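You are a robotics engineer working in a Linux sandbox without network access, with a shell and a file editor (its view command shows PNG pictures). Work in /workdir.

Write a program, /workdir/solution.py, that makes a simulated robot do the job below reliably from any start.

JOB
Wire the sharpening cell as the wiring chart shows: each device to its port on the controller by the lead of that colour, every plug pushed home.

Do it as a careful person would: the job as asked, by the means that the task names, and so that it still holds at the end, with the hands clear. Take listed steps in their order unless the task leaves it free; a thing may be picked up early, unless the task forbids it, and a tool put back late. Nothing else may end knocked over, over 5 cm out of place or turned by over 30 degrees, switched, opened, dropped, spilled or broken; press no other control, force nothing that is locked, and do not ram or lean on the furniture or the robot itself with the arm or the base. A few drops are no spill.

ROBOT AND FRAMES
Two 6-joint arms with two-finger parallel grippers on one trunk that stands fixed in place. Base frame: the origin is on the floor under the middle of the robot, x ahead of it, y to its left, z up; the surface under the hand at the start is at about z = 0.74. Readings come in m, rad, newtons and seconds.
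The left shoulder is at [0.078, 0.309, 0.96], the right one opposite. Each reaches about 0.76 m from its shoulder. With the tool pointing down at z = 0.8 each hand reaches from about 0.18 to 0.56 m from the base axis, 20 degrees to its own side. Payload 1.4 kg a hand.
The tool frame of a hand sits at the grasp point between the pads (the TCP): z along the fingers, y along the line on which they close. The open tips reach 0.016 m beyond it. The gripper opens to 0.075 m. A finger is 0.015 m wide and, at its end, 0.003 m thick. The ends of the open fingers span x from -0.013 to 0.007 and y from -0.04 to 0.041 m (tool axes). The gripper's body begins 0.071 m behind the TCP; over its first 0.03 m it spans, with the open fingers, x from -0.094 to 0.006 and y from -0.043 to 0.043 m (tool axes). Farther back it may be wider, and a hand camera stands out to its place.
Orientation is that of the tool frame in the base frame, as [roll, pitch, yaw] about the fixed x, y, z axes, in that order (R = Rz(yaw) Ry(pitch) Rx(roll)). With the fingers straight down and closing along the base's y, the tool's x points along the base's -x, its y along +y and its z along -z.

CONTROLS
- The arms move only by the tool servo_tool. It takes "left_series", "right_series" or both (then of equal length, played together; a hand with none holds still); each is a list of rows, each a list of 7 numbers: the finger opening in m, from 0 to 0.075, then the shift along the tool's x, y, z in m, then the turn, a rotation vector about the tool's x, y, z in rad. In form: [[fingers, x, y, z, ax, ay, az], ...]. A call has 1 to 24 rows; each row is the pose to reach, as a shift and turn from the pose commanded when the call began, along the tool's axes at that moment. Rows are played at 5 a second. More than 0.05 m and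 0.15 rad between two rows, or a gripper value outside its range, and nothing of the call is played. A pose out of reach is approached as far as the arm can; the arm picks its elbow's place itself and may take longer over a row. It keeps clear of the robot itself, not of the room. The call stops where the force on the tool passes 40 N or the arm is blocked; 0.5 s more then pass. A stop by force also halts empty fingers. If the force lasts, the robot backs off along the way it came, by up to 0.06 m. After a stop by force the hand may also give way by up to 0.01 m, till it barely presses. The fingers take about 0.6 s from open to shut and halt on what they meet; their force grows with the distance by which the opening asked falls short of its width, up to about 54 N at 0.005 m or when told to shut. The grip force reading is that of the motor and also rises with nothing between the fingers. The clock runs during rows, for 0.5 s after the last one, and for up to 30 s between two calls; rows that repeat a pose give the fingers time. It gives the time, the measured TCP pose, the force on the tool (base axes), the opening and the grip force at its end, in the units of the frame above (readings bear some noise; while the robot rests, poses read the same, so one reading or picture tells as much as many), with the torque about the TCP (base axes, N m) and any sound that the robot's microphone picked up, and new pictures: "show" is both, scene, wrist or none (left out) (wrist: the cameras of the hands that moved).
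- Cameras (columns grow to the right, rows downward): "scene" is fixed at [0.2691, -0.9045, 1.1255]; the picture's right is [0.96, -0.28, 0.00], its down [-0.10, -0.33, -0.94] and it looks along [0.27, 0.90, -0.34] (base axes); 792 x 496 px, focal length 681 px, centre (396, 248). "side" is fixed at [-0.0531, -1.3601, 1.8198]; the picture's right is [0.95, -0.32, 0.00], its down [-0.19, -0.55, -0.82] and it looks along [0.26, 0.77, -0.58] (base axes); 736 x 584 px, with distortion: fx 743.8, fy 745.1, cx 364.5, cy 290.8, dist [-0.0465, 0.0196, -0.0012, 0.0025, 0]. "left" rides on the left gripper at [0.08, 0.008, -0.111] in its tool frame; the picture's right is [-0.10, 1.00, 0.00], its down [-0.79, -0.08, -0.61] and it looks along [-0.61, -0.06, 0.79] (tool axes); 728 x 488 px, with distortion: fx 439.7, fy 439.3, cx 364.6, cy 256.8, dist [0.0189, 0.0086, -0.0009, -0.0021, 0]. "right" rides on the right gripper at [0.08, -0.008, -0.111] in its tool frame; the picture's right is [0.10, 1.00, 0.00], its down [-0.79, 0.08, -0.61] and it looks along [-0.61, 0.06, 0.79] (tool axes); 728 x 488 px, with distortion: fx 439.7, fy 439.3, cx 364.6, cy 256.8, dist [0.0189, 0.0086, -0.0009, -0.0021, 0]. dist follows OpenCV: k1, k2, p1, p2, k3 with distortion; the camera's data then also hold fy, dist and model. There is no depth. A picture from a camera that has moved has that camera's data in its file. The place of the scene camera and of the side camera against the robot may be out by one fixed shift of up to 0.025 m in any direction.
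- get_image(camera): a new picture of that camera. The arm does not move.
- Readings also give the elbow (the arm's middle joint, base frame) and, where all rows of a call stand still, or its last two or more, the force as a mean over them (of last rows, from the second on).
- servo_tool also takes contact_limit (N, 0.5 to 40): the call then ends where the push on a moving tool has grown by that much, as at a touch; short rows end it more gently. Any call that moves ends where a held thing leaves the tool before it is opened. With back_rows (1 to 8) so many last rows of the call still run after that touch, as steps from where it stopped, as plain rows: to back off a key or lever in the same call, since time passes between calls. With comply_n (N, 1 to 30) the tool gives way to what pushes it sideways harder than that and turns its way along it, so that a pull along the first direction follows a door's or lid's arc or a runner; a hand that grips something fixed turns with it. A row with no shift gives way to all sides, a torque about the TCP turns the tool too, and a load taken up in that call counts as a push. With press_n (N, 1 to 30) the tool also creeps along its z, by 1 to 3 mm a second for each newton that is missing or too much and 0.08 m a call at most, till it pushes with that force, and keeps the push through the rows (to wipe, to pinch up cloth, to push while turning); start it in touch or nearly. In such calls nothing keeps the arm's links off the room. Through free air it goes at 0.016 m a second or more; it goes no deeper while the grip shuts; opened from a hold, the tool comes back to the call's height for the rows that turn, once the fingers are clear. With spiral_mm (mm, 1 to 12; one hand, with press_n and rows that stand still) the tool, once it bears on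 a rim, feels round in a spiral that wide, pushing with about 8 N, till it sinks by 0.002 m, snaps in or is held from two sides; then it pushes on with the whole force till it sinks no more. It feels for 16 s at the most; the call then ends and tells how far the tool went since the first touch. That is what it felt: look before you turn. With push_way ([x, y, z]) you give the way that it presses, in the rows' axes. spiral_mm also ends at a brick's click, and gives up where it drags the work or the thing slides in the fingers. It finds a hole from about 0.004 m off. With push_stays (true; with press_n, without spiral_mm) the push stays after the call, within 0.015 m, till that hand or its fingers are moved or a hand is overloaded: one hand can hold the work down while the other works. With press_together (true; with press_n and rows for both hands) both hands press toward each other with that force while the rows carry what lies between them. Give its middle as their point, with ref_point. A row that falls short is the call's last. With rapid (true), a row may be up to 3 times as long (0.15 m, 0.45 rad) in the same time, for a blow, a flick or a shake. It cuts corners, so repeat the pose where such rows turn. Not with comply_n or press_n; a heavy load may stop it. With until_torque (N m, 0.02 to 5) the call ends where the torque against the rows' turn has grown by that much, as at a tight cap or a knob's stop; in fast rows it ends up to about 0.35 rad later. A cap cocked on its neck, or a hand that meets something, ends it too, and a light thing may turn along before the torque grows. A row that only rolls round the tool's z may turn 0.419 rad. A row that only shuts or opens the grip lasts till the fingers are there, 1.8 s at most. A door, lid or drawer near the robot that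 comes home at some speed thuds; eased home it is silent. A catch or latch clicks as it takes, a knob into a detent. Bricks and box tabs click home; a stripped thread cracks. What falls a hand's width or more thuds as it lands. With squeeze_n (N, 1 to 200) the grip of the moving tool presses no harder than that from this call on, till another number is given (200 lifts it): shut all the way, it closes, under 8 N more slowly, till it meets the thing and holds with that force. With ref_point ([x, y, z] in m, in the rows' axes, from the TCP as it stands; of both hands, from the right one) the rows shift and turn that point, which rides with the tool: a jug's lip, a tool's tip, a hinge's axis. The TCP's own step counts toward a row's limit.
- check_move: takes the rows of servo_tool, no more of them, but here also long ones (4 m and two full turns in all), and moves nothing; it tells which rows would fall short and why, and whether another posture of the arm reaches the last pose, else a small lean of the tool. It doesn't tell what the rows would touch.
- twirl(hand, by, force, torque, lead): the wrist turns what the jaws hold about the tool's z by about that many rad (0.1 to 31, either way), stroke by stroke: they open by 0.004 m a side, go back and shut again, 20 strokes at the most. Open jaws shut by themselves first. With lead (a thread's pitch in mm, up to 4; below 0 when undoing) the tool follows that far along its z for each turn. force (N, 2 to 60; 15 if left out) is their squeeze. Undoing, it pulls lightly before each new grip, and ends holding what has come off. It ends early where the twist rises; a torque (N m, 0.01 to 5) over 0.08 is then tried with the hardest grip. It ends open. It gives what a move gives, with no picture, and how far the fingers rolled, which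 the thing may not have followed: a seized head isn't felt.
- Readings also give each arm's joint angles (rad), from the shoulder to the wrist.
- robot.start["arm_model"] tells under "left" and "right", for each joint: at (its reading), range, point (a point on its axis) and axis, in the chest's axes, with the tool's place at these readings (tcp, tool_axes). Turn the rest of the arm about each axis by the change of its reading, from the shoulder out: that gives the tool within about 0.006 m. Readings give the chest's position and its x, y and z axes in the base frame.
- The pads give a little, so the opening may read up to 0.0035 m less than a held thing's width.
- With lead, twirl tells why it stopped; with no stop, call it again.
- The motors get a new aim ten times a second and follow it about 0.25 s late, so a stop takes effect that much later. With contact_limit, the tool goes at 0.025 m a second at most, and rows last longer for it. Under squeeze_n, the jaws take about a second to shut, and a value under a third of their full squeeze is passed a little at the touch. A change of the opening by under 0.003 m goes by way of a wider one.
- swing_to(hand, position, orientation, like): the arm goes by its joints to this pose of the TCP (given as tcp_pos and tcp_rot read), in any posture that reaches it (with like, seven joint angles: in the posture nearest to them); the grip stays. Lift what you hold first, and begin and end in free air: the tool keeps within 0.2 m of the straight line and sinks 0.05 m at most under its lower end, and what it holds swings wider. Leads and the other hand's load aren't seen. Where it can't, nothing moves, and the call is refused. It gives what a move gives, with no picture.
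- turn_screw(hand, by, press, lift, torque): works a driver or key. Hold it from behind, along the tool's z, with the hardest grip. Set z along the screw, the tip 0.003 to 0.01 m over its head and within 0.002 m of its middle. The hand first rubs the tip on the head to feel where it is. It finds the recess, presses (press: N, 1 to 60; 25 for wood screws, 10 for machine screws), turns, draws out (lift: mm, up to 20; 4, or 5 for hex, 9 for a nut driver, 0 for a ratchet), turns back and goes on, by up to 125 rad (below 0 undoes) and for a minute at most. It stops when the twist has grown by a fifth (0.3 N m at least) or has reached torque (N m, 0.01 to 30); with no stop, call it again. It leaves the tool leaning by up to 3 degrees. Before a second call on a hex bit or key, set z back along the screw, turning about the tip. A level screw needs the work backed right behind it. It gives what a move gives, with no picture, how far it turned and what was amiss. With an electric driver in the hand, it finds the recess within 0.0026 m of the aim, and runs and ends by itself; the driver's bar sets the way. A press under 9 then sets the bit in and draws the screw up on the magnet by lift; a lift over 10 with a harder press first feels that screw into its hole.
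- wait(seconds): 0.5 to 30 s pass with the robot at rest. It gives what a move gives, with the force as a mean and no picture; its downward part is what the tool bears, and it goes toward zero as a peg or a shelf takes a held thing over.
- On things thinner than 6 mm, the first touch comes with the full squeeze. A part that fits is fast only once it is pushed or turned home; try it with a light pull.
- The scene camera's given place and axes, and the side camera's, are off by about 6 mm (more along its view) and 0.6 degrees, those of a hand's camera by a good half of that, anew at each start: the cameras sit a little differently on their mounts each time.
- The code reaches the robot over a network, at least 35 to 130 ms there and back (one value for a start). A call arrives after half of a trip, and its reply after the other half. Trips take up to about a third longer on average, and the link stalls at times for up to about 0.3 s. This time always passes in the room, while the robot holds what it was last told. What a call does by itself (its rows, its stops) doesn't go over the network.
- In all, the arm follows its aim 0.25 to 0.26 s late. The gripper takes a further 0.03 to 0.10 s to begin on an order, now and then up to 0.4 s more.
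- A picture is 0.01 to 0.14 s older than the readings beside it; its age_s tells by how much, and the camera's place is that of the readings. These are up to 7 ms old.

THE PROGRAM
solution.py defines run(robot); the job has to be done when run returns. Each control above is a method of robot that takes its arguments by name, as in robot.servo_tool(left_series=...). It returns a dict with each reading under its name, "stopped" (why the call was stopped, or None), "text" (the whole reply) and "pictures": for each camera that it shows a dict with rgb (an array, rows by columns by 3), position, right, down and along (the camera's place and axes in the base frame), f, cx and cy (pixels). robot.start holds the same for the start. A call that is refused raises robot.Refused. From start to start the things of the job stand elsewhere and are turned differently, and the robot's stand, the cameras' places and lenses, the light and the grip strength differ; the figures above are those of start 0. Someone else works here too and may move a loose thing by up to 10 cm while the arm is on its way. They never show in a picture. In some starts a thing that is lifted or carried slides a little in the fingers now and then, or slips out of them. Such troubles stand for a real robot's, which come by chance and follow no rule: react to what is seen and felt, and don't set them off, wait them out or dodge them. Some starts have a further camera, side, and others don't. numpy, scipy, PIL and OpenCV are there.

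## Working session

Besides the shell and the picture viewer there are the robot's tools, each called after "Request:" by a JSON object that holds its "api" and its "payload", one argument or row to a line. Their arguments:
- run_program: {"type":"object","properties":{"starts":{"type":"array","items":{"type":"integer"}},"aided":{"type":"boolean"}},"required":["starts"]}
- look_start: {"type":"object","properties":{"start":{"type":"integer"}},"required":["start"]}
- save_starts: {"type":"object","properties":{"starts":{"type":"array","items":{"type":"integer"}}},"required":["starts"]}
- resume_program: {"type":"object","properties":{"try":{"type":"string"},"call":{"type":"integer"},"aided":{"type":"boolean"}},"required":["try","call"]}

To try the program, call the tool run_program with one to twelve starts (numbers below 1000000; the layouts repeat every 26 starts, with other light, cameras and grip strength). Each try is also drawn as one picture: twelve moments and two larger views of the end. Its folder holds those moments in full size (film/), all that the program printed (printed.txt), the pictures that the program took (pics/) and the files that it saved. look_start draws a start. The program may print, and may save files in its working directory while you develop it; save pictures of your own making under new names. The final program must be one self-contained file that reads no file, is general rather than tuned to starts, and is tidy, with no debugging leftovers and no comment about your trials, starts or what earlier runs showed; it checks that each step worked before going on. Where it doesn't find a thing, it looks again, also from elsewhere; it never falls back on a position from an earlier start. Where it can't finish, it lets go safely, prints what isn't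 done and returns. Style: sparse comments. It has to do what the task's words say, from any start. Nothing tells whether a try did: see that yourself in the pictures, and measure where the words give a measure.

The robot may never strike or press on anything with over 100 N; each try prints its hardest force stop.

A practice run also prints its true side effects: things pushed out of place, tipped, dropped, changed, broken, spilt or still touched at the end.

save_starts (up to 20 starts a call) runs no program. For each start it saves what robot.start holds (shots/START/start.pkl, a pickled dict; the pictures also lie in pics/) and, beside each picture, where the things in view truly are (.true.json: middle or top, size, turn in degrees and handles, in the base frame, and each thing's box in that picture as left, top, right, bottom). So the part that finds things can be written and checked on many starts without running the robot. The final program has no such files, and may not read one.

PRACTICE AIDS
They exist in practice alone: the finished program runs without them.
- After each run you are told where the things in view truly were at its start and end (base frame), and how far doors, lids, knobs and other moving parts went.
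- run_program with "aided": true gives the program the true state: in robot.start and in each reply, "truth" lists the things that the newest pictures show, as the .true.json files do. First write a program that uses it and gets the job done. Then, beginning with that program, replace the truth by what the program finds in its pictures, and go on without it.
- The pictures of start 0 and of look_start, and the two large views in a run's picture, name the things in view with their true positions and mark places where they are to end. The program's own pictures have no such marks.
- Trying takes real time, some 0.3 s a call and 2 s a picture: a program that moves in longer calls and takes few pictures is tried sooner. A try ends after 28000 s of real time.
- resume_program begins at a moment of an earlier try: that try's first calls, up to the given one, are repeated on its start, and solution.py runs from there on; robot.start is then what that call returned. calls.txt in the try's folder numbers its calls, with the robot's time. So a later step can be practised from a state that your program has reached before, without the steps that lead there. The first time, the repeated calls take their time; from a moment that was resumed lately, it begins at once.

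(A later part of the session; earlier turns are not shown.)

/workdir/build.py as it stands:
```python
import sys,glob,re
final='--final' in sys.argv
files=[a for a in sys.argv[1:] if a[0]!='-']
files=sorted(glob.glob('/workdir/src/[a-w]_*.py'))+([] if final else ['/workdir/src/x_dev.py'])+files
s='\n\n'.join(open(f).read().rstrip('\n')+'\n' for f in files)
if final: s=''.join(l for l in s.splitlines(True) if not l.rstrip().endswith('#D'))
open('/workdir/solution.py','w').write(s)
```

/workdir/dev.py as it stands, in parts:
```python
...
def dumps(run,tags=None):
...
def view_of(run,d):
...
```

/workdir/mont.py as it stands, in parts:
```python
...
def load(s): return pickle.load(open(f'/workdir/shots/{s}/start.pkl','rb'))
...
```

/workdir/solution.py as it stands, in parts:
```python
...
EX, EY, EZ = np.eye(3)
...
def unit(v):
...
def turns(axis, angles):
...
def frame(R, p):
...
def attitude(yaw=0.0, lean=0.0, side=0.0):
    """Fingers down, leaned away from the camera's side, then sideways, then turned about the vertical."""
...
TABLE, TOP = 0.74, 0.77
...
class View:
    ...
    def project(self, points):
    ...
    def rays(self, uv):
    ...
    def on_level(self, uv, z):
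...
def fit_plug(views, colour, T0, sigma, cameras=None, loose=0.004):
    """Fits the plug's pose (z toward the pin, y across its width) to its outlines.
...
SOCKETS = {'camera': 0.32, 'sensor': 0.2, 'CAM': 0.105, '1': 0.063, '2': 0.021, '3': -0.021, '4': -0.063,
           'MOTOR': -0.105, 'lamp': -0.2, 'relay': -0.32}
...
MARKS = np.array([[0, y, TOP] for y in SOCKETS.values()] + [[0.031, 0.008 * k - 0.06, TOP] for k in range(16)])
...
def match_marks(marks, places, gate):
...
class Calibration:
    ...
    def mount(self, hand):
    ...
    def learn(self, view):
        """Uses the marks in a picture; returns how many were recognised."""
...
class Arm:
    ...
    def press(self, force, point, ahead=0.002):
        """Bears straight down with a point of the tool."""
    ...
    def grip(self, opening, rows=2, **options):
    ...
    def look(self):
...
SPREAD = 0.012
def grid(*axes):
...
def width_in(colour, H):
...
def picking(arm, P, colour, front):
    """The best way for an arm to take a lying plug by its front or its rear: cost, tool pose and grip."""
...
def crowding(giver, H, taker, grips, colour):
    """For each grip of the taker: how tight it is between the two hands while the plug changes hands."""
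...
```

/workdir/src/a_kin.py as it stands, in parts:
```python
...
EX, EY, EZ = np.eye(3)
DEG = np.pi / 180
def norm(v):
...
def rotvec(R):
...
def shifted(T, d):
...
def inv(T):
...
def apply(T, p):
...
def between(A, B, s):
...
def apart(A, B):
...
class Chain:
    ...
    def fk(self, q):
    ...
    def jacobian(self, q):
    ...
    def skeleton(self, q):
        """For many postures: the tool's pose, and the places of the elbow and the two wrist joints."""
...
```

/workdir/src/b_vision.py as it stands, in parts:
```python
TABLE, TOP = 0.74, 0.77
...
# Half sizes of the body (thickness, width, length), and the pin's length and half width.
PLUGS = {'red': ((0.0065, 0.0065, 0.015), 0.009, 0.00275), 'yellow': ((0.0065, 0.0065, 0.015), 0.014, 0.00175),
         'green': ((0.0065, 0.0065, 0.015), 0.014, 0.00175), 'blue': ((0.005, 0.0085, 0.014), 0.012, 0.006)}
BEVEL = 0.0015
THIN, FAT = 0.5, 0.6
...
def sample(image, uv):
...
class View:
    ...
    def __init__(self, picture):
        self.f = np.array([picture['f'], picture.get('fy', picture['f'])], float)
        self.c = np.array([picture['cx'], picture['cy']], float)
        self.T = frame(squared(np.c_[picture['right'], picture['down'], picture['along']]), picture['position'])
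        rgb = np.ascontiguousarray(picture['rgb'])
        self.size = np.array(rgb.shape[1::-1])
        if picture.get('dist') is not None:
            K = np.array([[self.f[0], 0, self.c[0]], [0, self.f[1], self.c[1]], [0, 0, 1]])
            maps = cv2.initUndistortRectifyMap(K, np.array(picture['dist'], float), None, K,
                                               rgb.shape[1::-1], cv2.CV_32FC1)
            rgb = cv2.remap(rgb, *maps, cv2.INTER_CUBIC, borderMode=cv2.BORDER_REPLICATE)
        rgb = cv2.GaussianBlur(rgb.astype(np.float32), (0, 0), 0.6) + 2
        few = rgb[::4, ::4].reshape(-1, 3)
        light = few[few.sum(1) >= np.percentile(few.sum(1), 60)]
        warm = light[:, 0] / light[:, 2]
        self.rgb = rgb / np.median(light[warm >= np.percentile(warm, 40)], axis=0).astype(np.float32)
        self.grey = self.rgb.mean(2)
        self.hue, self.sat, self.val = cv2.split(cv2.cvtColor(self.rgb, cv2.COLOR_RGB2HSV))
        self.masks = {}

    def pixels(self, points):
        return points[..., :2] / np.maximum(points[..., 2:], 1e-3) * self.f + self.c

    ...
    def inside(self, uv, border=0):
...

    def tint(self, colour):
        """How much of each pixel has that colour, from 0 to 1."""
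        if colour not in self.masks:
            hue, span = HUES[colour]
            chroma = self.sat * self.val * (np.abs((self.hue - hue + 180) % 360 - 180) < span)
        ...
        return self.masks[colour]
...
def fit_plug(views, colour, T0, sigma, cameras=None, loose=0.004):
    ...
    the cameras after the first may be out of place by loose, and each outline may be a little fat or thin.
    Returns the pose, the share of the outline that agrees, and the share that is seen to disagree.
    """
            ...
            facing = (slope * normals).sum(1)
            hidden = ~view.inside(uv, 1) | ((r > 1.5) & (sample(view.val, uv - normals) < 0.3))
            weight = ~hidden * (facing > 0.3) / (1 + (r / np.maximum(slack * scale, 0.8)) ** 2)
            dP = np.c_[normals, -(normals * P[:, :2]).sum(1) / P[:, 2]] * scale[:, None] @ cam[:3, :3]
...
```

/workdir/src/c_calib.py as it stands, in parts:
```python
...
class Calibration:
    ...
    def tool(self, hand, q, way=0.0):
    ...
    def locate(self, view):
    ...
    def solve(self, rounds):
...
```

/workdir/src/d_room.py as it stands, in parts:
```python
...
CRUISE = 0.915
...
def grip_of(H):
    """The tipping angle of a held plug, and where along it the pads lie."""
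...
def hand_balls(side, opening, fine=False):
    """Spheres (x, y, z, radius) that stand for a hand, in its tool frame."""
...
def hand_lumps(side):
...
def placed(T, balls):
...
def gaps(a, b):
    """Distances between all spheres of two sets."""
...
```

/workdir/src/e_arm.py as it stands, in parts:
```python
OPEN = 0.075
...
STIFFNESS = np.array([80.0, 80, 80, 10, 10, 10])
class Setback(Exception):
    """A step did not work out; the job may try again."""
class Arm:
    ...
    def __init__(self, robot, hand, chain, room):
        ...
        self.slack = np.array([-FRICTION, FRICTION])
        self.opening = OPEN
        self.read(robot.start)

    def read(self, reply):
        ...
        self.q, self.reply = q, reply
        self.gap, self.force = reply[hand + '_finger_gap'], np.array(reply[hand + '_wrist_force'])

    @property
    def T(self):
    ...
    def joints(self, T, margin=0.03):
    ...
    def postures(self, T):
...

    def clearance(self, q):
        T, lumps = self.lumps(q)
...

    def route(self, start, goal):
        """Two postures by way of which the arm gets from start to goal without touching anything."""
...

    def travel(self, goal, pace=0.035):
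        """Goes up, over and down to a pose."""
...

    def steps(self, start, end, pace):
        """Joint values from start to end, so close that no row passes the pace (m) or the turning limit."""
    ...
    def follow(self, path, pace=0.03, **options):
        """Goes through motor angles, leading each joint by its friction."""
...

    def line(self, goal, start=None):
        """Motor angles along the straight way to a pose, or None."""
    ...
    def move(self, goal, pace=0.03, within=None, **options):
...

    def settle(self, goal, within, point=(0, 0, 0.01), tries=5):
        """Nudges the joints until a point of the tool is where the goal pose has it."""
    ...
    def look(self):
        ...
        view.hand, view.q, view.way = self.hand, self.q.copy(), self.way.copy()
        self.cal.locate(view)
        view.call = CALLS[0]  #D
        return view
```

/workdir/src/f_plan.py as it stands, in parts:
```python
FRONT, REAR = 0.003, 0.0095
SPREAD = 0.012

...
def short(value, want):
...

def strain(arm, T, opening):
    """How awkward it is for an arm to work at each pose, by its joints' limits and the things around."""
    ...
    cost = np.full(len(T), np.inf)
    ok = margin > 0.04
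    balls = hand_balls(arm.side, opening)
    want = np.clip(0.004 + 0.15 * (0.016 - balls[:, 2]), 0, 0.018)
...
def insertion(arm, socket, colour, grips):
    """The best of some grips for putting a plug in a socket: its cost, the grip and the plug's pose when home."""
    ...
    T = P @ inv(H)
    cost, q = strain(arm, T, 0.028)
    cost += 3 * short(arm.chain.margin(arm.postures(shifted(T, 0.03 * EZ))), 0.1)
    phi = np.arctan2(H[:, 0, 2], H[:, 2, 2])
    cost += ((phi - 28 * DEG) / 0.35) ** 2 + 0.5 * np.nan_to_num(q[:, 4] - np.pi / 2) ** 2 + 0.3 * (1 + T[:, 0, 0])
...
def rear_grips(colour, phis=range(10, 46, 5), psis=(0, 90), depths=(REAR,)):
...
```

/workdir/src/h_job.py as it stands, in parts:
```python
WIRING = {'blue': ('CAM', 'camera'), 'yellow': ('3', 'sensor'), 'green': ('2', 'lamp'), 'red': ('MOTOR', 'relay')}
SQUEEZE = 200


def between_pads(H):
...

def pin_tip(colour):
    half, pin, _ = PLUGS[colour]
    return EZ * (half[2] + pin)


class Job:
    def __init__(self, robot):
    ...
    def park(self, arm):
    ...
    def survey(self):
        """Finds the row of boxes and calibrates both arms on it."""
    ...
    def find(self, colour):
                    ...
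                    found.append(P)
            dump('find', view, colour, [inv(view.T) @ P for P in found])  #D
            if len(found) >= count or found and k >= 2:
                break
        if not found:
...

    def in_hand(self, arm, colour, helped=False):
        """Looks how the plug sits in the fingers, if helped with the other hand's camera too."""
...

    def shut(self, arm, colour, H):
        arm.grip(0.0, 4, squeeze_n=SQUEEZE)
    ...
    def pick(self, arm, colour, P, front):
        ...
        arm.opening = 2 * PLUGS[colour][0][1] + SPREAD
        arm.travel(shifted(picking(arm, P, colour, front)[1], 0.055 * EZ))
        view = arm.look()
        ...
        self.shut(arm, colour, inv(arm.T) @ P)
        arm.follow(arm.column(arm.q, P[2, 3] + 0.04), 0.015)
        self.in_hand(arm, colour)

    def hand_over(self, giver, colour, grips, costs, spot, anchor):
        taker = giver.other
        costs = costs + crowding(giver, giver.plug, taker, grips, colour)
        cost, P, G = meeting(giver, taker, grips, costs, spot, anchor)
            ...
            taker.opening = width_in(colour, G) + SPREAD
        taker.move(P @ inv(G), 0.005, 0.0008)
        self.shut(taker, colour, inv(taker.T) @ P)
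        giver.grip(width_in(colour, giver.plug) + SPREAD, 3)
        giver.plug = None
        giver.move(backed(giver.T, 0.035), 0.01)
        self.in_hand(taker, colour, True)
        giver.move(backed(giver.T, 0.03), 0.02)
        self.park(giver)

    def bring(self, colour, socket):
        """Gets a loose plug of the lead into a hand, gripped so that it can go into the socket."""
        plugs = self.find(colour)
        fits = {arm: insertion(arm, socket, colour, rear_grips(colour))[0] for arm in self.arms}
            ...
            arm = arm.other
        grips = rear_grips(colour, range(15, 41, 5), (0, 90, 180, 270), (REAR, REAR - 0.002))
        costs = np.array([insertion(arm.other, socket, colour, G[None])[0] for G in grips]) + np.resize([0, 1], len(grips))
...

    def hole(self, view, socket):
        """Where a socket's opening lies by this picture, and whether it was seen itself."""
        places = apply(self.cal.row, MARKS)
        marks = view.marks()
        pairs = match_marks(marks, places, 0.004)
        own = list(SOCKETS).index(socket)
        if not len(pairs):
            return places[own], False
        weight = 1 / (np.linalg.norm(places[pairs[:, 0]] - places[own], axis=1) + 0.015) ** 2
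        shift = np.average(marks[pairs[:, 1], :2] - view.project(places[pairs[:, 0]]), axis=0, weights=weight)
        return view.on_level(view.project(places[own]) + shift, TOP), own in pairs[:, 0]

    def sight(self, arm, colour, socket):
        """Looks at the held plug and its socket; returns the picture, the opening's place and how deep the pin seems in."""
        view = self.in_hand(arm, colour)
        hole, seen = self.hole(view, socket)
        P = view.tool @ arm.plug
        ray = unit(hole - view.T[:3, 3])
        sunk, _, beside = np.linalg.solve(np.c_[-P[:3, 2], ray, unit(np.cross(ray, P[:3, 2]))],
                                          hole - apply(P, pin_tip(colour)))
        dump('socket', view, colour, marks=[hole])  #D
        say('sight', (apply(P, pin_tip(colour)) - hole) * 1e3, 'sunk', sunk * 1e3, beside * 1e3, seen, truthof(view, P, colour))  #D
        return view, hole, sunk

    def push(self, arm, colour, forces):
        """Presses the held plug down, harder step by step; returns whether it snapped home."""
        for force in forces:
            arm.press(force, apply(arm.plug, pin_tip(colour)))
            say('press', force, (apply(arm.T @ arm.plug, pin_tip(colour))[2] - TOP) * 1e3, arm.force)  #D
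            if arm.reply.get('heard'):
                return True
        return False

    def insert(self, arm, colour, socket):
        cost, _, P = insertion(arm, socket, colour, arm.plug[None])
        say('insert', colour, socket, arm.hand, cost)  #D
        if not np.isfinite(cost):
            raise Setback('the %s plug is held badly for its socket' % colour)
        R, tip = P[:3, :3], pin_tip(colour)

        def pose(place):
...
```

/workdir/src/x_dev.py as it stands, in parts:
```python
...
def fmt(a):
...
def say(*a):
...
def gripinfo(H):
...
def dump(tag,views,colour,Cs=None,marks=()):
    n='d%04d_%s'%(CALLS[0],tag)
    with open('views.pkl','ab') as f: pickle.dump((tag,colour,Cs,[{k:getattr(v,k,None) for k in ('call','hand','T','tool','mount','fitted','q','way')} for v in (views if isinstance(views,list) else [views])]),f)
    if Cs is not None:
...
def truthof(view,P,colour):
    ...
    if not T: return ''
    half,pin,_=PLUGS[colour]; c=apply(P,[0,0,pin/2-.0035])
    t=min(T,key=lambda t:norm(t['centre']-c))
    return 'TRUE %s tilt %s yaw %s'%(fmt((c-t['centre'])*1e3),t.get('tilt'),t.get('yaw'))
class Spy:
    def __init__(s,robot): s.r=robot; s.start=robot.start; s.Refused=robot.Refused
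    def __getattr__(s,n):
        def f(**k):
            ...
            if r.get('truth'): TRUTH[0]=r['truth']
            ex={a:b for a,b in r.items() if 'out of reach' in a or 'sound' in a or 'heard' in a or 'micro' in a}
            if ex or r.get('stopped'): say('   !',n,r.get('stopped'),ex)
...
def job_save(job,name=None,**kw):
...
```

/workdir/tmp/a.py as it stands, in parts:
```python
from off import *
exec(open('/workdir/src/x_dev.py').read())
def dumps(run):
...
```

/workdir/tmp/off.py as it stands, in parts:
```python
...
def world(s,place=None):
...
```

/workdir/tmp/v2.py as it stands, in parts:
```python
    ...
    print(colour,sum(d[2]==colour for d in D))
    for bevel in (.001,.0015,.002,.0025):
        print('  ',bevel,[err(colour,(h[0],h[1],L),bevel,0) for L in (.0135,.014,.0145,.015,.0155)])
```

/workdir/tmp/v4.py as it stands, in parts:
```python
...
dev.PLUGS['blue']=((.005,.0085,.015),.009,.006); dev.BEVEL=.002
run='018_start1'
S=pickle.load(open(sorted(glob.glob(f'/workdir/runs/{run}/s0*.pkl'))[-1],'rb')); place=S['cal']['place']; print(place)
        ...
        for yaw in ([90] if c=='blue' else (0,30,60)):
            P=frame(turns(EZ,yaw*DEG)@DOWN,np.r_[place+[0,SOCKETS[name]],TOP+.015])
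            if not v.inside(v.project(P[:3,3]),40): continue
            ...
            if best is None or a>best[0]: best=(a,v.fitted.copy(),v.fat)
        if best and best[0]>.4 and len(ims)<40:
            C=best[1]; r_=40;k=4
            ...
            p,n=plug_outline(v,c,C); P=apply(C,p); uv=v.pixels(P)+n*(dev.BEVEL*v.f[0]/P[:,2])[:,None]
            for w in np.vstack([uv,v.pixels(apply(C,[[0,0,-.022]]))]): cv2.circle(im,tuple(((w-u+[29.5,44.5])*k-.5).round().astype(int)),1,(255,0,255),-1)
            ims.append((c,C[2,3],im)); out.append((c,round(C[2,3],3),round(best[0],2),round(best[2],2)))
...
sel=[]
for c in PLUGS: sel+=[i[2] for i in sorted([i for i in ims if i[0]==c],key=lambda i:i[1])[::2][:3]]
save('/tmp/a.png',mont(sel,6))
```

View /tmp/a.png

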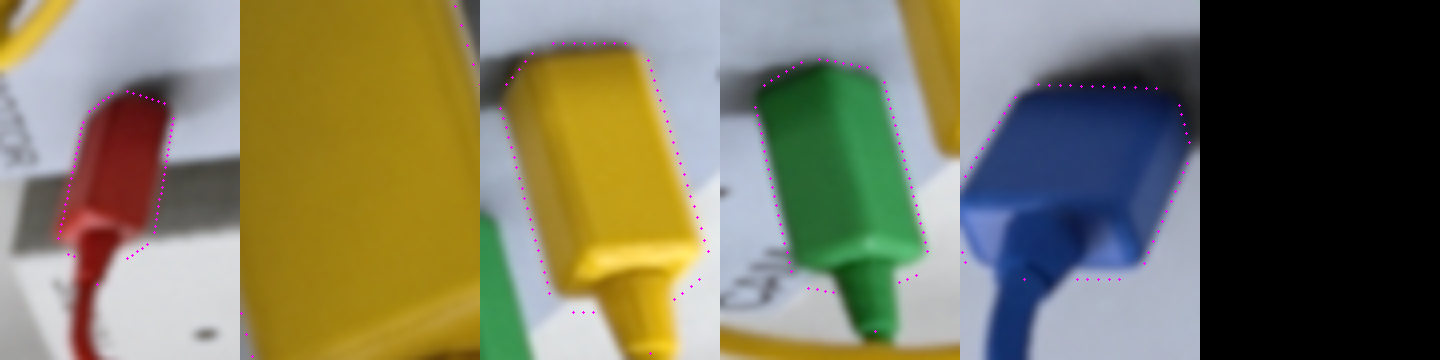

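```bash
cd /workdir && sed -i 's/for bevel in (.001,.0015,.002,.0025)/for bevel in (.001,.0015,.002)/; s/for L in (.0135,.014,.0145,.015,.0155)/for L in (.012,.0125,.013,.0135,.014)/' tmp/v2.py && sed -i "s/^D=\[\]/dev.PLUGS['blue']=((.005,.0085,.015),.009,.006)\nD=[]/" tmp/v2.py && python3 tmp/v2.py; sed -i "s/^run='018_start1'/run='018_start1'; dev.BEVEL=.0015\nfor c in PLUGS: dev.PLUGS[c]=(dev.PLUGS[c][0][:2]+(.0135,),)+dev.PLUGS[c][1:]/; s/TOP+.015/TOP+.0135/; s/\[0,0,-.022\]/[0,0,-.0235]/; s/if best and best\[0\]>.4/if best and best[0]>.4 and best[1][2,3]>.15/; s/\[::2\]\[:3\]/[:2]/" tmp/v4.py; python3 tmp/v4.py >/dev/null
```

```text
49
red 11
   0.001 ['0.247/0.4/0.07', '0.230/0.5/0.09', '0.248/0.1/0.04', '0.251/-0.1/0.00', '0.226/-0.3/0.00']
   0.0015 ['0.227/0.2/0.20', '0.149/0.3/0.12', '0.215/0.4/0.17', '0.121/0.1/0.10', '0.134/0.0/0.04']
   0.002 ['0.204/0.1/0.19', '0.098/0.1/0.18', '0.095/0.2/0.18', '0.089/0.2/0.17', '0.261/0.1/0.20']
yellow 16
   0.001 ['0.118/0.2/-0.03', '0.118/0.2/-0.02', '0.109/0.2/-0.03', '0.123/0.0/-0.06', '0.109/-0.4/-0.16']
   0.0015 ['0.104/0.2/-0.00', '0.098/0.1/-0.01', '0.091/0.1/-0.01', '0.084/0.1/-0.01', '0.090/-0.1/-0.05']
   0.002 ['0.102/0.1/0.01', '0.096/0.1/0.00', '0.080/0.1/0.01', '0.059/0.0/0.01', '0.063/0.0/0.00']
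green 11
   0.001 ['0.151/-0.0/-0.25', '0.167/-0.1/-0.32', '0.165/-0.3/-0.35', '0.171/-0.7/-0.34', '0.182/-0.6/-0.35']
   0.0015 ['0.125/-0.0/-0.13', '0.129/0.0/-0.16', '0.121/-0.1/-0.23', '0.129/-0.2/-0.28', '0.142/-0.4/-0.30']
   0.002 ['0.088/-0.2/-0.11', '0.087/-0.1/-0.12', '0.090/-0.1/-0.12', '0.090/-0.1/-0.09', '0.107/-0.1/-0.10']
blue 11
   0.001 ['0.187/-0.1/-0.34', '0.140/-0.3/-0.39', '0.117/-0.6/-0.44', '0.136/-0.9/-0.48', '0.187/-1.1/-0.51']
   0.0015 ['0.187/-0.1/-0.27', '0.113/-0.1/-0.29', '0.088/-0.3/-0.35', '0.109/-0.6/-0.38', '0.139/-0.8/-0.40']
   0.002 ['0.146/-0.0/-0.20', '0.089/-0.1/-0.22', '0.057/-0.1/-0.23', '0.073/-0.3/-0.25', '0.065/-0.4/-0.29']
```

View /tmp/a.png

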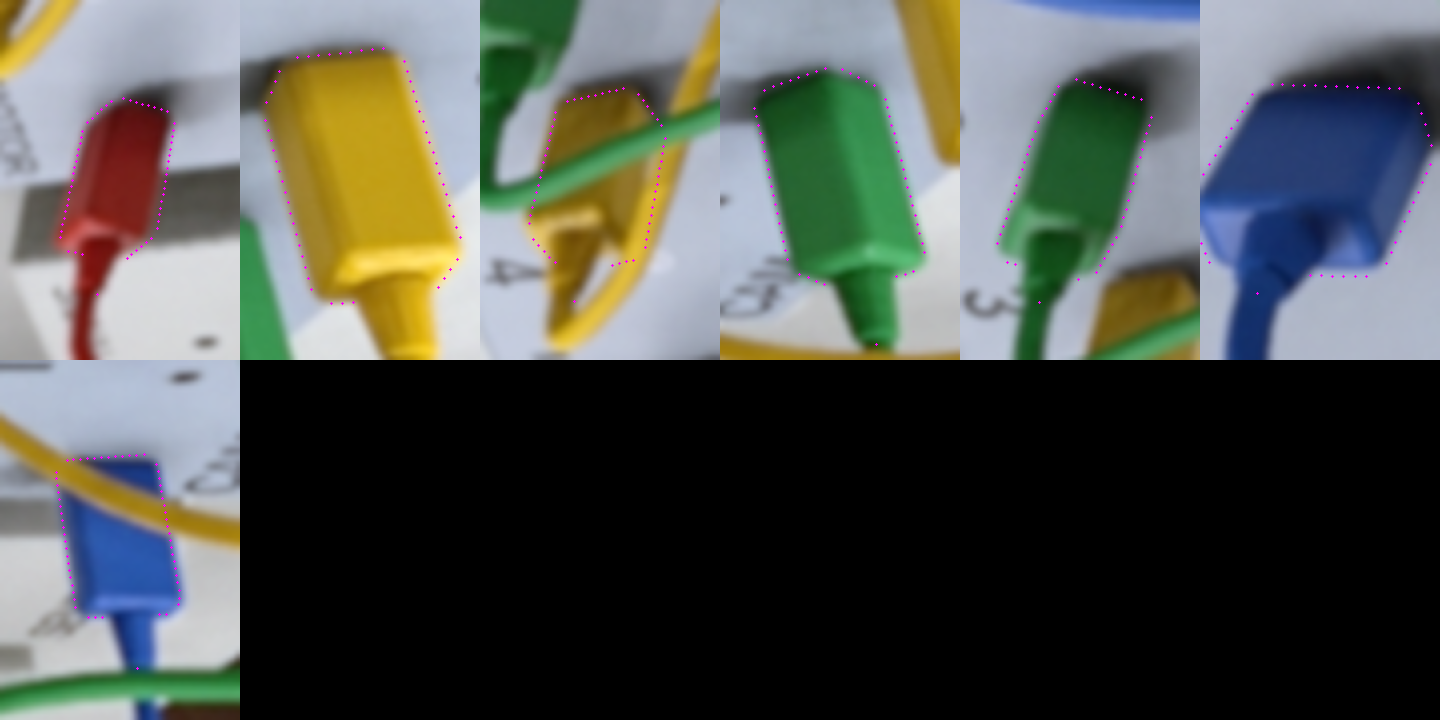

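```bash
cd /workdir
cp -r src old/src_018 && python3 - <<'E'
import re
def sub(f,a,b,n=1):
    s=open(f).read(); assert s.count(a)>=1,(f,a); open(f,'w').write(s.replace(a,b) if n==0 else s.replace(a,b,n))
f='src/b_vision.py'
sub(f,"""PLUGS = {'red': ((0.0065, 0.0065, 0.015), 0.009, 0.00275), 'yellow': ((0.0065, 0.0065, 0.015), 0.014, 0.00175),
         'green': ((0.0065, 0.0065, 0.015), 0.014, 0.00175), 'blue': ((0.005, 0.0085, 0.014), 0.012, 0.006)}
BEVEL = 0.0015""","""PLUGS = {'red': ((0.0065, 0.0065, 0.0135), 0.009, 0.00275), 'yellow': ((0.0065, 0.0065, 0.0135), 0.014, 0.00175),
         'green': ((0.0065, 0.0065, 0.0135), 0.014, 0.00175), 'blue': ((0.005, 0.0085, 0.013), 0.01, 0.006)}
BEVEL = 0.0018""")
sub(f,"""        self.masks = {}

""","""        self.masks = {}
        self.hands = np.zeros((0, 4))

""")
sub(f,"""    def tint(self, colour):""","""    def behind_hands(self, points):
        \"\"\"Which points, given in the camera's frame, the spheres of the hands may cover.\"\"\"
        distance = np.linalg.norm(points, axis=1, keepdims=True)
        along = points / distance @ self.hands[:, :3].T
        beside = (self.hands[:, :3] ** 2).sum(1) - along ** 2
        radius = self.hands[:, 3]
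        return ((beside < radius ** 2) & (along > radius) & (along < distance + 0.5 * radius)).any(1)

    def tint(self, colour):""")
sub(f,"""            hidden = ~view.inside(uv, 1) | ((r > 1.5) & (sample(view.val, uv - normals) < 0.3))
""","""            hidden = (~view.inside(uv, 1) | (r > 1.0) & (sample(view.val, uv - normals) < 0.3)
                      | (r > -1.0) & view.behind_hands(P + np.insert(normals, 2, 0, axis=1) * BEVEL))
""")
sub(f,"""    Returns the pose, the share""","""    Returns the pose, the share""")

f='src/e_arm.py'
s=open(f).read()
a=s.index("    def clearance(self, q):"); b=s.index("    def route(")
s=s[:a]+'''    def admitted(self, q):
        """For many postures: whether the robot lets the camera come that near to its stand."""
        camera = apply(self.chain.skeleton(q)[0], hand_lumps(self.side)[-1, :3])
        return (camera[:, 0] > 0.195) | (camera[:, 2] > 0.88) | (np.abs(camera[:, 1]) > 0.46)

    def bent(self, q, points, force):
        """For many postures: the aims with which a point of the tool bears down with a force."""
        heights = [(self.chain.skeleton(q + 0.001 * d)[0] @ np.insert(points, 3, 1, axis=1)[..., None])[:, 2, 0]
                   for d in np.eye(7, 6)]
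        return q - (heights[:6] - heights[6]).T / 0.001 * force / STIFFNESS

    def clearance(self, q):
        T, lumps = self.lumps(q)
        parts = np.concatenate([placed(T, hand_balls(self.side, self.opening)[::3]), lumps[:, 3:]], 1)
        if self.plug is not None:
            parts = np.concatenate([parts, placed(T @ self.plug, np.array([[0, 0, 0.02, 0.012]]))], 1)
        room = np.minimum(self.room.clearance(parts), parts[..., 2] - parts[..., 3] - TABLE).min(1)
        other = gaps(lumps, self.other.lumps(self.other.q[None])[1]).min((1, 2))
        return np.minimum(np.minimum(room, other), np.where(self.admitted(q), 1.0, -0.01))

    def slide(self, q, shift):
        """Postures that lead from q along a straight shift, the hand leaning where the joints need it."""
        path, count = [q], int(np.ceil(norm(shift) / 0.02))
        for _ in range(count):
            J = self.chain.jacobian(path[-1])[1] * np.array([1, 1, 1, 0.06, 0.06, 0.06])[:, None]
            free = np.ones(6, bool)
            for _ in range(3):
                step = np.linalg.solve((J * free).T @ (J * free) + 3e-5 * np.eye(6), shift / count @ (J * free)[:3])
                free &= ~((path[-1] + step < self.chain.lo + 0.04) & (step < 0)
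                          | (path[-1] + step > self.chain.hi - 0.04) & (step > 0))
            path.append(path[-1] + step * free)
        return path

    def column(self, q, level=CRUISE):
        rise = level - self.cal.tool(self.hand, q)[2, 3]
        return self.slide(q, rise * EZ) if rise > 0.005 else [q]

'''+s[b:]
a=s.index("    def travel("); b=s.index("    def steps(")
s=s[:a]+'''    def travel(self, goal, pace=0.035, short_by=(0, 0, 0)):
        """Goes up, over and down to a pose, or to one that is shifted from it."""
        q = self.joints(goal, 0.0)
        if q is None:
            raise Setback('the %s arm cannot reach a pose' % self.hand)
        up, down = self.column(self.q), self.column(self.slide(q, np.array(short_by))[-1])[::-1]
        if self.follow(up[1:] + self.route(up[-1], down[0]) + down, pace):
            raise Setback('the %s arm was stopped on its way' % self.hand)

    def play(self, aims, **options):
        """Plays joint aims as rows; returns why the robot stopped, or None."""
        for first in range(0, len(aims), 16):
            poses = [self.chain.fk(q) for q in aims[first:first + 16]]
            rows = [[self.opening, *D[:3, 3], *rotvec(D[:3, :3])] for D in (inv(self.aim) @ T for T in poses)]
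            reply = self.robot.servo_tool(**{self.hand + '_series': [[float(v) for v in row] for row in rows]},
                                          **options)
            self.aim, self.aim_q = poses[-1], aims[first + len(poses) - 1]
            self.read(reply)
            if reply['stopped'] and 'commanded pose is now the measured' in reply['text']:
                self.aim, self.aim_q = self.chain.fk(self.q), self.q.copy()
                return reply['stopped']
            if reply['stopped'] or any('out of reach' in key for key in reply):
                self.rest()
                return reply['stopped'] or 'out of reach'
        return None

    def rest(self):
        """Makes the commanded pose a known one again after rows that fell short."""
        for shift in (0.0, 0.005, 0.015, 0.03):
            self.aim_q = self.slide(self.q, np.array([shift, 0, shift]))[-1].copy()
            self.aim = self.chain.fk(self.aim_q)
            try:
                return self.read(self.robot.swing_to(
                    hand=self.hand, position=self.aim[:3, 3].tolist(), like=list(self.reply[self.hand + '_joint angles']),
                    orientation=Rot.from_matrix(self.aim[:3, :3]).as_euler('xyz').tolist()))
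            except self.robot.Refused:
                continue
        self.aim, self.aim_q = self.chain.fk(self.q), self.q.copy()

'''+s[b:]
a=s.index("    def line("); b=s.index("    def settle(")
s=s[:a]+'''    def move(self, goal, pace=0.03, within=None):
        """Goes straight to a pose."""
        start = self.T
        d, a = apart(start, goal)
        count = int(np.ceil(max(d / 0.025, a / 0.2, 1)))
        path = [self.joints(between(start, goal, k / count), 0.0) for k in range(1, count + 1)]
        if path[-1] is None:
            raise Setback('the %s arm cannot reach a pose' % self.hand)
        if self.follow([q for q in path if q is not None], pace) or within and self.settle(goal, within):
            raise Setback('the %s arm was stopped on its way' % self.hand)

    def withdraw(self, back, rise=0.0, pace=0.012):
        self.follow(self.slide(self.q, rise * EZ - back * self.T[:3, 2])[1:], pace)

'''+s[b:]
s=s.replace('''        self.opening = OPEN
        self.read''','''        self.opening, self.snapped = OPEN, False
        self.read''')
s=s.replace('''np.array(reply[hand + '_wrist_force'])
''','''np.array(reply[hand + '_wrist_force'])
        self.snapped |= 'snap' in str(reply.get('heard'))
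''')
s=s.replace('''        self.cal.locate(view)
        view.call''','''        self.cal.locate(view)
        view.hands = placed(inv(view.T), np.vstack([
            placed(arm.T, hand_balls(arm.side, arm.gap + 0.001, True) + [0, 0, 0, margin])
            for arm, margin in ((self, 0.0007), (self.other, 0.003))]))
        view.call''')
open(f,'w').write(s)

f='src/f_plan.py'
sub(f,"FRONT, REAR = 0.003, 0.0095","FRONT, REAR = 0.002, 0.008")
sub(f,"SPREAD = 0.012","SPREAD, RELEASE = 0.012, 0.007")
sub(f,"""    ok = margin > 0.04
    balls = hand_balls""","""    ok = (margin > 0.04) & arm.admitted(np.nan_to_num(q))
    balls = hand_balls""")
sub(f,"""    cost, q = strain(arm, T, 0.028)
    cost += 3 * short(arm.chain.margin(arm.postures(shifted(T, 0.03 * EZ))), 0.1)
""","""    cost, q = strain(arm, T, 0.013 + RELEASE)
    cost += 3 * short(arm.chain.margin(arm.postures(shifted(T, 0.03 * EZ))), 0.1)
    ok = np.flatnonzero(np.isfinite(cost))
    for force, price in ((11, np.inf), (15, 4), (20, 1)) if len(ok) else ():
        aims = arm.bent(q[ok], apply(H[ok], pin_tip(colour)), force)
        cost[ok[~arm.admitted(aims) | (arm.chain.margin(aims) < 0.01)]] += price
""")
sub(f,"def strain(","""def pin_tip(colour):
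    half, pin, _ = PLUGS[colour]
    return EZ * (half[2] + pin)


def strain(""")
sub('src/h_job.py',"""def pin_tip(colour):
    half, pin, _ = PLUGS[colour]
    return EZ * (half[2] + pin)


""","")
sub('src/x_dev.py',"c=apply(P,[0,0,pin/2-.0035])","c=apply(P,[0,0,pin/2-.005])")
sub('src/x_dev.py',"'q','way')}","'q','way','hands')}")
E
cat > tmp/p1.py <<'E'
from off import *
cal,room,arms=world(0)
for x in (.30,.31,.33,.35):
    cal.place=np.array([x,-.08])
    for colour,(port,dev_) in WIRING.items():
        for s in (port,dev_):
            out=[]
            for h,a in arms.items():
                for psi in (90,0):
                    c,H,P=insertion(a,s,colour,rear_grips(colour,range(5,46,5),(psi,)))
                    T=P@inv(H)
                    out.append('%s%d: '%(h[0],psi)+('  --          ' if not np.isfinite(c) else '%4.1f f%2d y%4d'%(c,round(grip_of(H)[0]/DEG),round(np.arctan2(-T[0,1],T[1,1])/DEG))))
            if x<.305 or colour=='blue': print(x,'%-7s'%s,' | '.join(out))
E
cd tmp && python3 p1.py
```

```text
0.3 CAM     l90:  1.3 f 5 y   0 | l0:  0.4 f25 y -90 | r90:  1.3 f 5 y   0 | r0:  0.4 f25 y  90
0.3 camera  l90:  3.3 f10 y   0 | l0:  1.2 f25 y -90 | r90:   --           | r0:  1.2 f30 y  90
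0.3 3       l90:  0.2 f25 y -50 | l0:  0.2 f25 y -50 | r90:  0.2 f25 y  60 | r0:  0.2 f25 y  60
0.3 sensor  l90:  0.2 f25 y -60 | l0:  0.2 f25 y -60 | r90:  0.2 f25 y  50 | r0:  0.2 f25 y  50
0.3 2       l90:  0.1 f25 y -50 | l0:  0.1 f25 y -50 | r90:  0.2 f30 y  60 | r0:  0.2 f30 y  60
0.3 lamp    l90:  0.5 f35 y -60 | l0:  0.5 f35 y -60 | r90:  0.6 f35 y  60 | r0:  0.6 f35 y  60
0.3 MOTOR   l90:  0.2 f25 y -50 | l0:  0.2 f25 y -50 | r90:  0.2 f25 y  60 | r0:  0.2 f25 y  60
0.3 relay   l90:   --           | l0:   --           | r90:  0.2 f25 y  40 | r0:  0.2 f25 y  40
0.31 CAM     l90:  0.8 f10 y   0 | l0:  0.4 f25 y -90 | r90:  0.8 f10 y   0 | r0:  0.4 f25 y  90
0.31 camera  l90:  3.3 f10 y   0 | l0:  1.2 f25 y -90 | r90:   --           | r0:  1.2 f30 y  90
0.33 CAM     l90:  0.4 f15 y   0 | l0:  0.4 f25 y -90 | r90:  0.5 f15 y   0 | r0:  0.4 f25 y  90
0.33 camera  l90:  2.0 f15 y   0 | l0:  1.2 f25 y -90 | r90:   --           | r0:  1.3 f35 y  90
0.35 CAM     l90:  0.2 f20 y   0 | l0:  0.4 f25 y -90 | r90:  0.1 f25 y   0 | r0:  0.4 f25 y  90
0.35 camera  l90:  0.2 f20 y   0 | l0:  1.2 f25 y -90 | r90:   --           | r0:  1.3 f35 y  90
```

```bash
cd /workdir && python3 - <<'E'
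f='src/h_job.py'
s=open(f).read()
def part(a,b,new):
    global s
    i=s.index(a); j=s.index(b,i) if b else len(s)
    s=s[:i]+new+s[j:]
part("    def in_hand(","    def shut(",'''    def in_hand(self, arm, colour, depth=0.0006, tipping=0.005):
        """Looks how the plug sits in the fingers; depth and tipping tell how little is known of that."""
        if arm.gap < 0.005:
            raise Setback('the %s plug slipped out of the fingers' % colour)
        view = arm.look()
        ray = arm.plug[:3, 3] - view.mount[:3, 3]
        B = frame(turns(EY, np.arctan2(ray[0], ray[2])), np.zeros(3))

        def fit(slid, depth, tipping):
            H, agree, disagree = fit_plug([view], colour, inv(B) @ arm.plug @ frame(np.eye(3), slid * EZ),
                                          [0.004, 0.0006, depth, 0.008, tipping, 0.008], [inv(B) @ view.mount])
            return agree - disagree, B @ H

        score, H = fit(0, depth, tipping)
        if score < 0.3 or apart(H, arm.plug)[0] > 0.001 + 1.5 * depth:
            say('in hand: slid?', score, gripinfo(H))  #D
            score, H = max((fit(slid, 0.003, max(tipping, 0.08)) for slid in (0, -0.005, 0.005)), key=lambda o: o[0])
        say('in hand', arm.hand, gripinfo(arm.plug), '->', gripinfo(H), score, arm.gap)  #D
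        view.fitted = inv(view.mount) @ H  #D
        dump('hand', [view], colour)  #D
        if score < 0.1:
            raise Setback('the %s plug is not seen in the fingers' % colour)
        arm.plug = H
        return view

''')
s=s.replace("arm.travel(shifted(picking(arm, P, colour, front)[1], 0.055 * EZ))","arm.travel(picking(arm, P, colour, front)[1], short_by=0.055 * EZ)")
s=s.replace("""        arm.follow(arm.column(arm.q, P[2, 3] + 0.04), 0.015)
        self.in_hand(arm, colour)""","""        arm.withdraw(0, 0.04, 0.015)
        self.in_hand(arm, colour, 0.002, 0.06)""")
part("        taker.move(P @ inv(G), 0.005, 0.0008)","    def bring(",'''        taker.move(P @ inv(G), 0.005, 0.0008)
        if apart(taker.T @ G, P)[0] > 0.003:
            raise Setback('the hands did not meet to pass the %s plug' % colour)
        self.shut(taker, colour, inv(taker.T) @ P)
        giver.grip(width_in(colour, giver.plug) + SPREAD, 3)
        giver.plug = None
        giver.withdraw(0.03, pace=0.01)
        giver.withdraw(0.035, pace=0.02)
        self.park(giver)
        self.in_hand(taker, colour, 0.0025, 0.02)

''')
s=s.replace("costs = costs + crowding(giver, giver.plug, taker, grips, colour)","costs = (costs + crowding(giver, giver.plug, taker, grips, colour)\n                 + 1.5 * np.abs(grips[:, 1] @ giver.plug[1]))")
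s=s.replace("np.abs(grips[:, 1] @ giver.plug[1])","np.abs(grips[:, 1, :3] @ giver.plug[1, :3])")
s=s.replace("rear_grips(colour, range(15, 41, 5), (0, 90, 180, 270)","rear_grips(colour, range(10, 41, 5), (0, 90, 180, 270)")
part("    def hole(",None,'''    def hole(self, view, socket):
        """The pixel of a socket's opening, by the marks around it if it is hidden."""
        places = apply(self.cal.row, MARKS)
        marks = view.marks()
        pairs = match_marks(marks, places, 0.005)
        own = places[list(SOCKETS).index(socket)]
        if not len(pairs):
            say('hole not seen')  #D
            return view.project(own)
        weight = 1 / (np.linalg.norm(places[pairs[:, 0]] - own, axis=1) + 0.015) ** 2
        return view.project(own) + np.average(marks[pairs[:, 1], :2] - view.project(places[pairs[:, 0]]), 0, weight)

    def sight(self, arm, colour, socket):
        """Looks at the held plug and its socket; returns the picture, the opening's pixel and whether the pin seems in."""
        view = self.in_hand(arm, colour)
        uv = self.hole(view, socket)
        P, ray = view.tool @ arm.plug, unit(view.rays(uv))
        sunk, _, beside = np.linalg.solve(np.c_[-P[:3, 2], ray, unit(np.cross(ray, P[:3, 2]))],
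                                          view.T[:3, 3] - apply(P, pin_tip(colour)))
        dump('socket', view, colour, marks=[view.on_level(uv, TOP)])  #D
        say('sight', (apply(P, pin_tip(colour)) - view.on_level(uv, TOP)) * 1e3, 'sunk', sunk * 1e3, beside * 1e3, truthof(view, P, colour))  #D
        return view, uv, sunk > 0.0015 and abs(beside) < 0.0015

    def lower(self, arm, colour, R, place):
        """Lets the pin down on a place until it is stopped or well below it; returns the height of its tip."""
        tip, stalls = apply(arm.plug, pin_tip(colour)), 0
        T = pin_at(arm, colour, R, place + 0.005 * EZ)
        arm.move(T, 0.004)
        arm.settle(T, 0.0007, tip, 4)
        height = apply(arm.T, tip)[2]
        say('over', (apply(arm.T, tip) - place) * 1e3)  #D
        for _ in range(12):
            arm.settle(pin_at(arm, colour, R, np.r_[place[:2], height - 0.0022]), 0, tip, 1)
            before, height = height, apply(arm.T, tip)[2]
            stalls = stalls + 1 if before - height < 0.0006 else 0
            say('  down', (apply(arm.T, tip) - place) * 1e3, arm.force)  #D
            if stalls == 3 or height < place[2] - 0.005:
                break
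        return height

    def push(self, arm, colour, forces):
        """Presses the held plug down, harder step by step; returns whether it snapped home."""
        for force in forces:
            if not arm.snapped:
                arm.press(force, apply(arm.plug, pin_tip(colour)))
                say('press', force, (apply(arm.T @ arm.plug, pin_tip(colour))[2] - TOP) * 1e3, arm.force)  #D
        return arm.snapped

    def insert(self, arm, colour, socket):
        cost, _, P = insertion(arm, socket, colour, arm.plug[None])
        say('insert', colour, socket, arm.hand, cost)  #D
        if not np.isfinite(cost):
            raise Setback('the %s plug is held badly for its socket' % colour)
        R, hole = P[:3, :3], self.cal.socket(socket)
        arm.travel(pin_at(arm, colour, R, hole + 0.022 * EZ), 0.025)
        self.cal.learn(self.in_hand(arm, colour))
        hole = self.cal.socket(socket)
        for nudge in (0, None, 0, -0.0018, 0.0018, None, 0, -0.0035, 0.0035):
            arm.move(pin_at(arm, colour, R, hole + 0.009 * EZ), 0.006)
            view, uv, _ = self.sight(arm, colour, socket)
            hole = view.on_level(uv, hole[2])
            away = unit(view.rays(uv) * [1, 1, 0])
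            if nudge is None:
                hole[2] = np.clip(self.lower(arm, colour, R, hole + 0.012 * away), TOP - 0.008, TOP + 0.008)
                say('level', (hole[2] - TOP) * 1e3)  #D
                arm.withdraw(0, 0.008)
                continue
            arm.snapped = False
            self.lower(arm, colour, R, hole + nudge * away)
            if self.push(arm, colour, (3, 6)) or self.sight(arm, colour, socket)[2] and self.push(
                    arm, colour, (9, 12, 15, 18, 22)):
                break
            arm.play(arm.steps(arm.aim_q, arm.q, 0.01))
            arm.withdraw(0, 0.025)
        else:
            raise Setback('the %s plug did not go into %s' % (colour, socket))
        arm.press(10, apply(arm.plug, pin_tip(colour)))
        self.room.plugged.add(socket)
        self.let_go(arm, colour)

    def let_go(self, arm, colour):
        arm.play(arm.steps(arm.aim_q, (arm.q + arm.aim_q) / 2, 0.01))
        arm.play(arm.steps(arm.aim_q, arm.q, 0.01))
        arm.grip(width_in(colour, arm.plug) + RELEASE, 3)
        arm.plug = None
        arm.withdraw(0.02, 0.015, 0.01)
        arm.follow(arm.column(arm.q, 0.95), 0.02)

    def lay_down(self, arm, colour):
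        port, device = (self.cal.socket(name) for name in WIRING[colour])
        yaw, lean, dx, dy = grid(np.arange(-60, 61, 20) * DEG, np.arange(-15, 46, 15) * DEG, (0.12, 0.15, 0.18),
                                 (-0.08, -0.04, 0, 0.04, 0.08))
        T = frame(attitude(yaw, lean), (port + device) / 2 + np.c_[dx, dy, 0 * dx])
        P = T @ arm.plug
        low = np.minimum(apply(P, np.outer([-0.02, 0.02], EZ))[..., 2].min(1) - 0.006, T[:, 2, 3] - 0.016)
        T = shifted(T, np.outer(TABLE + 0.002 - low, EZ))
        T = T[(strain(arm, T, 0.03)[0] + 5 * np.abs(dy) + P[:, 2, 2] ** 2).argmin()]
        arm.travel(T, 0.02, 0.02 * EZ)
        arm.move(T, 0.006)
        self.let_go(arm, colour)

    def recover(self, colour):
        """Lays down what a hand still holds and clears the table."""
        holder = next((arm for arm in self.arms if arm.plug is not None and arm.gap > 0.005), None)
        for arm in sorted(self.arms, key=lambda arm: arm is holder):
            for _ in range(3):
                try:
                    if arm is holder and arm.plug is not None and arm.gap > 0.005:
                        self.lay_down(arm, colour)
                    elif arm.T[2, 3] < 1.0:
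                        arm.plug = None
                        arm.grip(max(arm.gap + RELEASE, 0.024), 3)
                        arm.withdraw(0.04)
                    self.park(arm)
                    break
                except Setback as setback:
                    say('in recover:', setback)  #D
                    arm.withdraw(0.015, 0.025)
            arm.plug = None

    def connect(self, colour, socket):
        try:
            job_save(self, colour=colour, socket=socket)  #D
            arm = self.bring(colour, socket)
            job_save(self, colour=colour, socket=socket, hand=arm.hand)  #D
            self.insert(arm, colour, socket)
            say('DONE', colour, socket)  #D
        except Setback as setback:
            say('SETBACK', colour, socket, setback)  #D
            self.recover(colour)

    def wire(self):
        for colour in ('green', 'yellow', 'blue', 'red'):
            for socket in WIRING[colour][::ORDER]:
                for _ in range(2):
                    if socket not in self.room.plugged:
                        self.connect(colour, socket)


def run(robot):
    robot = Spy(robot)  #D
    job = Job(robot)
    job.survey()
    job.wire()
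    for arm in job.arms:
        job.park(arm)
    print('plugged:', sorted(job.room.plugged))
''')
s=s.replace('''class Job:''','''def pin_at(arm, colour, R, place):
    """The tool's pose that puts the held plug's tip at a place, with the plug turned as R."""
    return frame(R, place - R @ pin_tip(colour)) @ inv(arm.plug)


class Job:''')
s=s.replace("SQUEEZE = 200\n","SQUEEZE = 200\nORDER = -1\n")
s=s.replace("""            dump('find', view, colour, [inv(view.T) @ P for P in found])  #D
""","""            dump('find', view, colour, [inv(view.T) @ P for P in found])  #D
            say('find', colour, k, [fmt(P[:3, 3]) for P in found], truths(colour))  #D
""")
open(f,'w').write(s)
s=open('src/x_dev.py').read()
s=s.replace("class Spy:","""def truths(colour):
    T=TRUTH[0]
    if not T: return ''
    return 'TRUE '+' '.join('%s t%s y%s z%s'%(t['centre'],t.get('tilt'),t.get('yaw'),t.get('foot_top_z')) for t in (T['things'] if isinstance(T,dict) else T) if t['name']==colour+' plug')
class Spy:""")
s=s.replace("ex={a:b for a,b in r.items()","ex={a[:22]:str(b)[:110] for a,b in r.items()")
open('src/x_dev.py','w').write(s)
E
python3 build.py && python3 -c "
import ast;ast.parse(open('solution.py').read())"; python3 -m pyflakes solution.py 2>&1 | head
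```

```text
python3.13: No module named pyflakes
```

```bash
cd /workdir && python3 - <<'E'
f='src/h_job.py'
s=open(f).read()
a=s.index("            self.lower(arm, colour, R, hole + nudge * away)"); b=s.index("            arm.play(arm.steps(arm.aim_q, arm.q, 0.01))\n            arm.withdraw(0, 0.025)")
s=s[:a]+'''            sunk = hole[2] - self.lower(arm, colour, R, hole + nudge * away)
            self.push(arm, colour, (4,))  #D
            self.sight(arm, colour, socket)  #D
            if self.push(arm, colour, (4, 8, 11, 14) + ((17, 20, 24) if sunk > 0.0015 else ())):
                break
'''+s[b:]
open(f,'w').write(s)
E
python3 build.py; python3 - <<'E'
import pickle
L=pickle.load(open('/workdir/tmp/layouts.pkl','rb'))
for s in range(26): print(s,[round(float(x),2) for x in L[s][0]],end=' ; ')
E
```

```text
0 [0.3, -0.08] ; 1 [0.42, -0.02] ; 2 [0.4, 0.03] ; 3 [0.43, 0.04] ; 4 [0.31, -0.1] ; 5 [0.35, -0.03] ; 6 [0.39, -0.04] ; 7 [0.34, -0.04] ; Traceback (most recent call last):
  File "<stdin>", line 3, in <module>
TypeError: 'NoneType' object is not iterable
```

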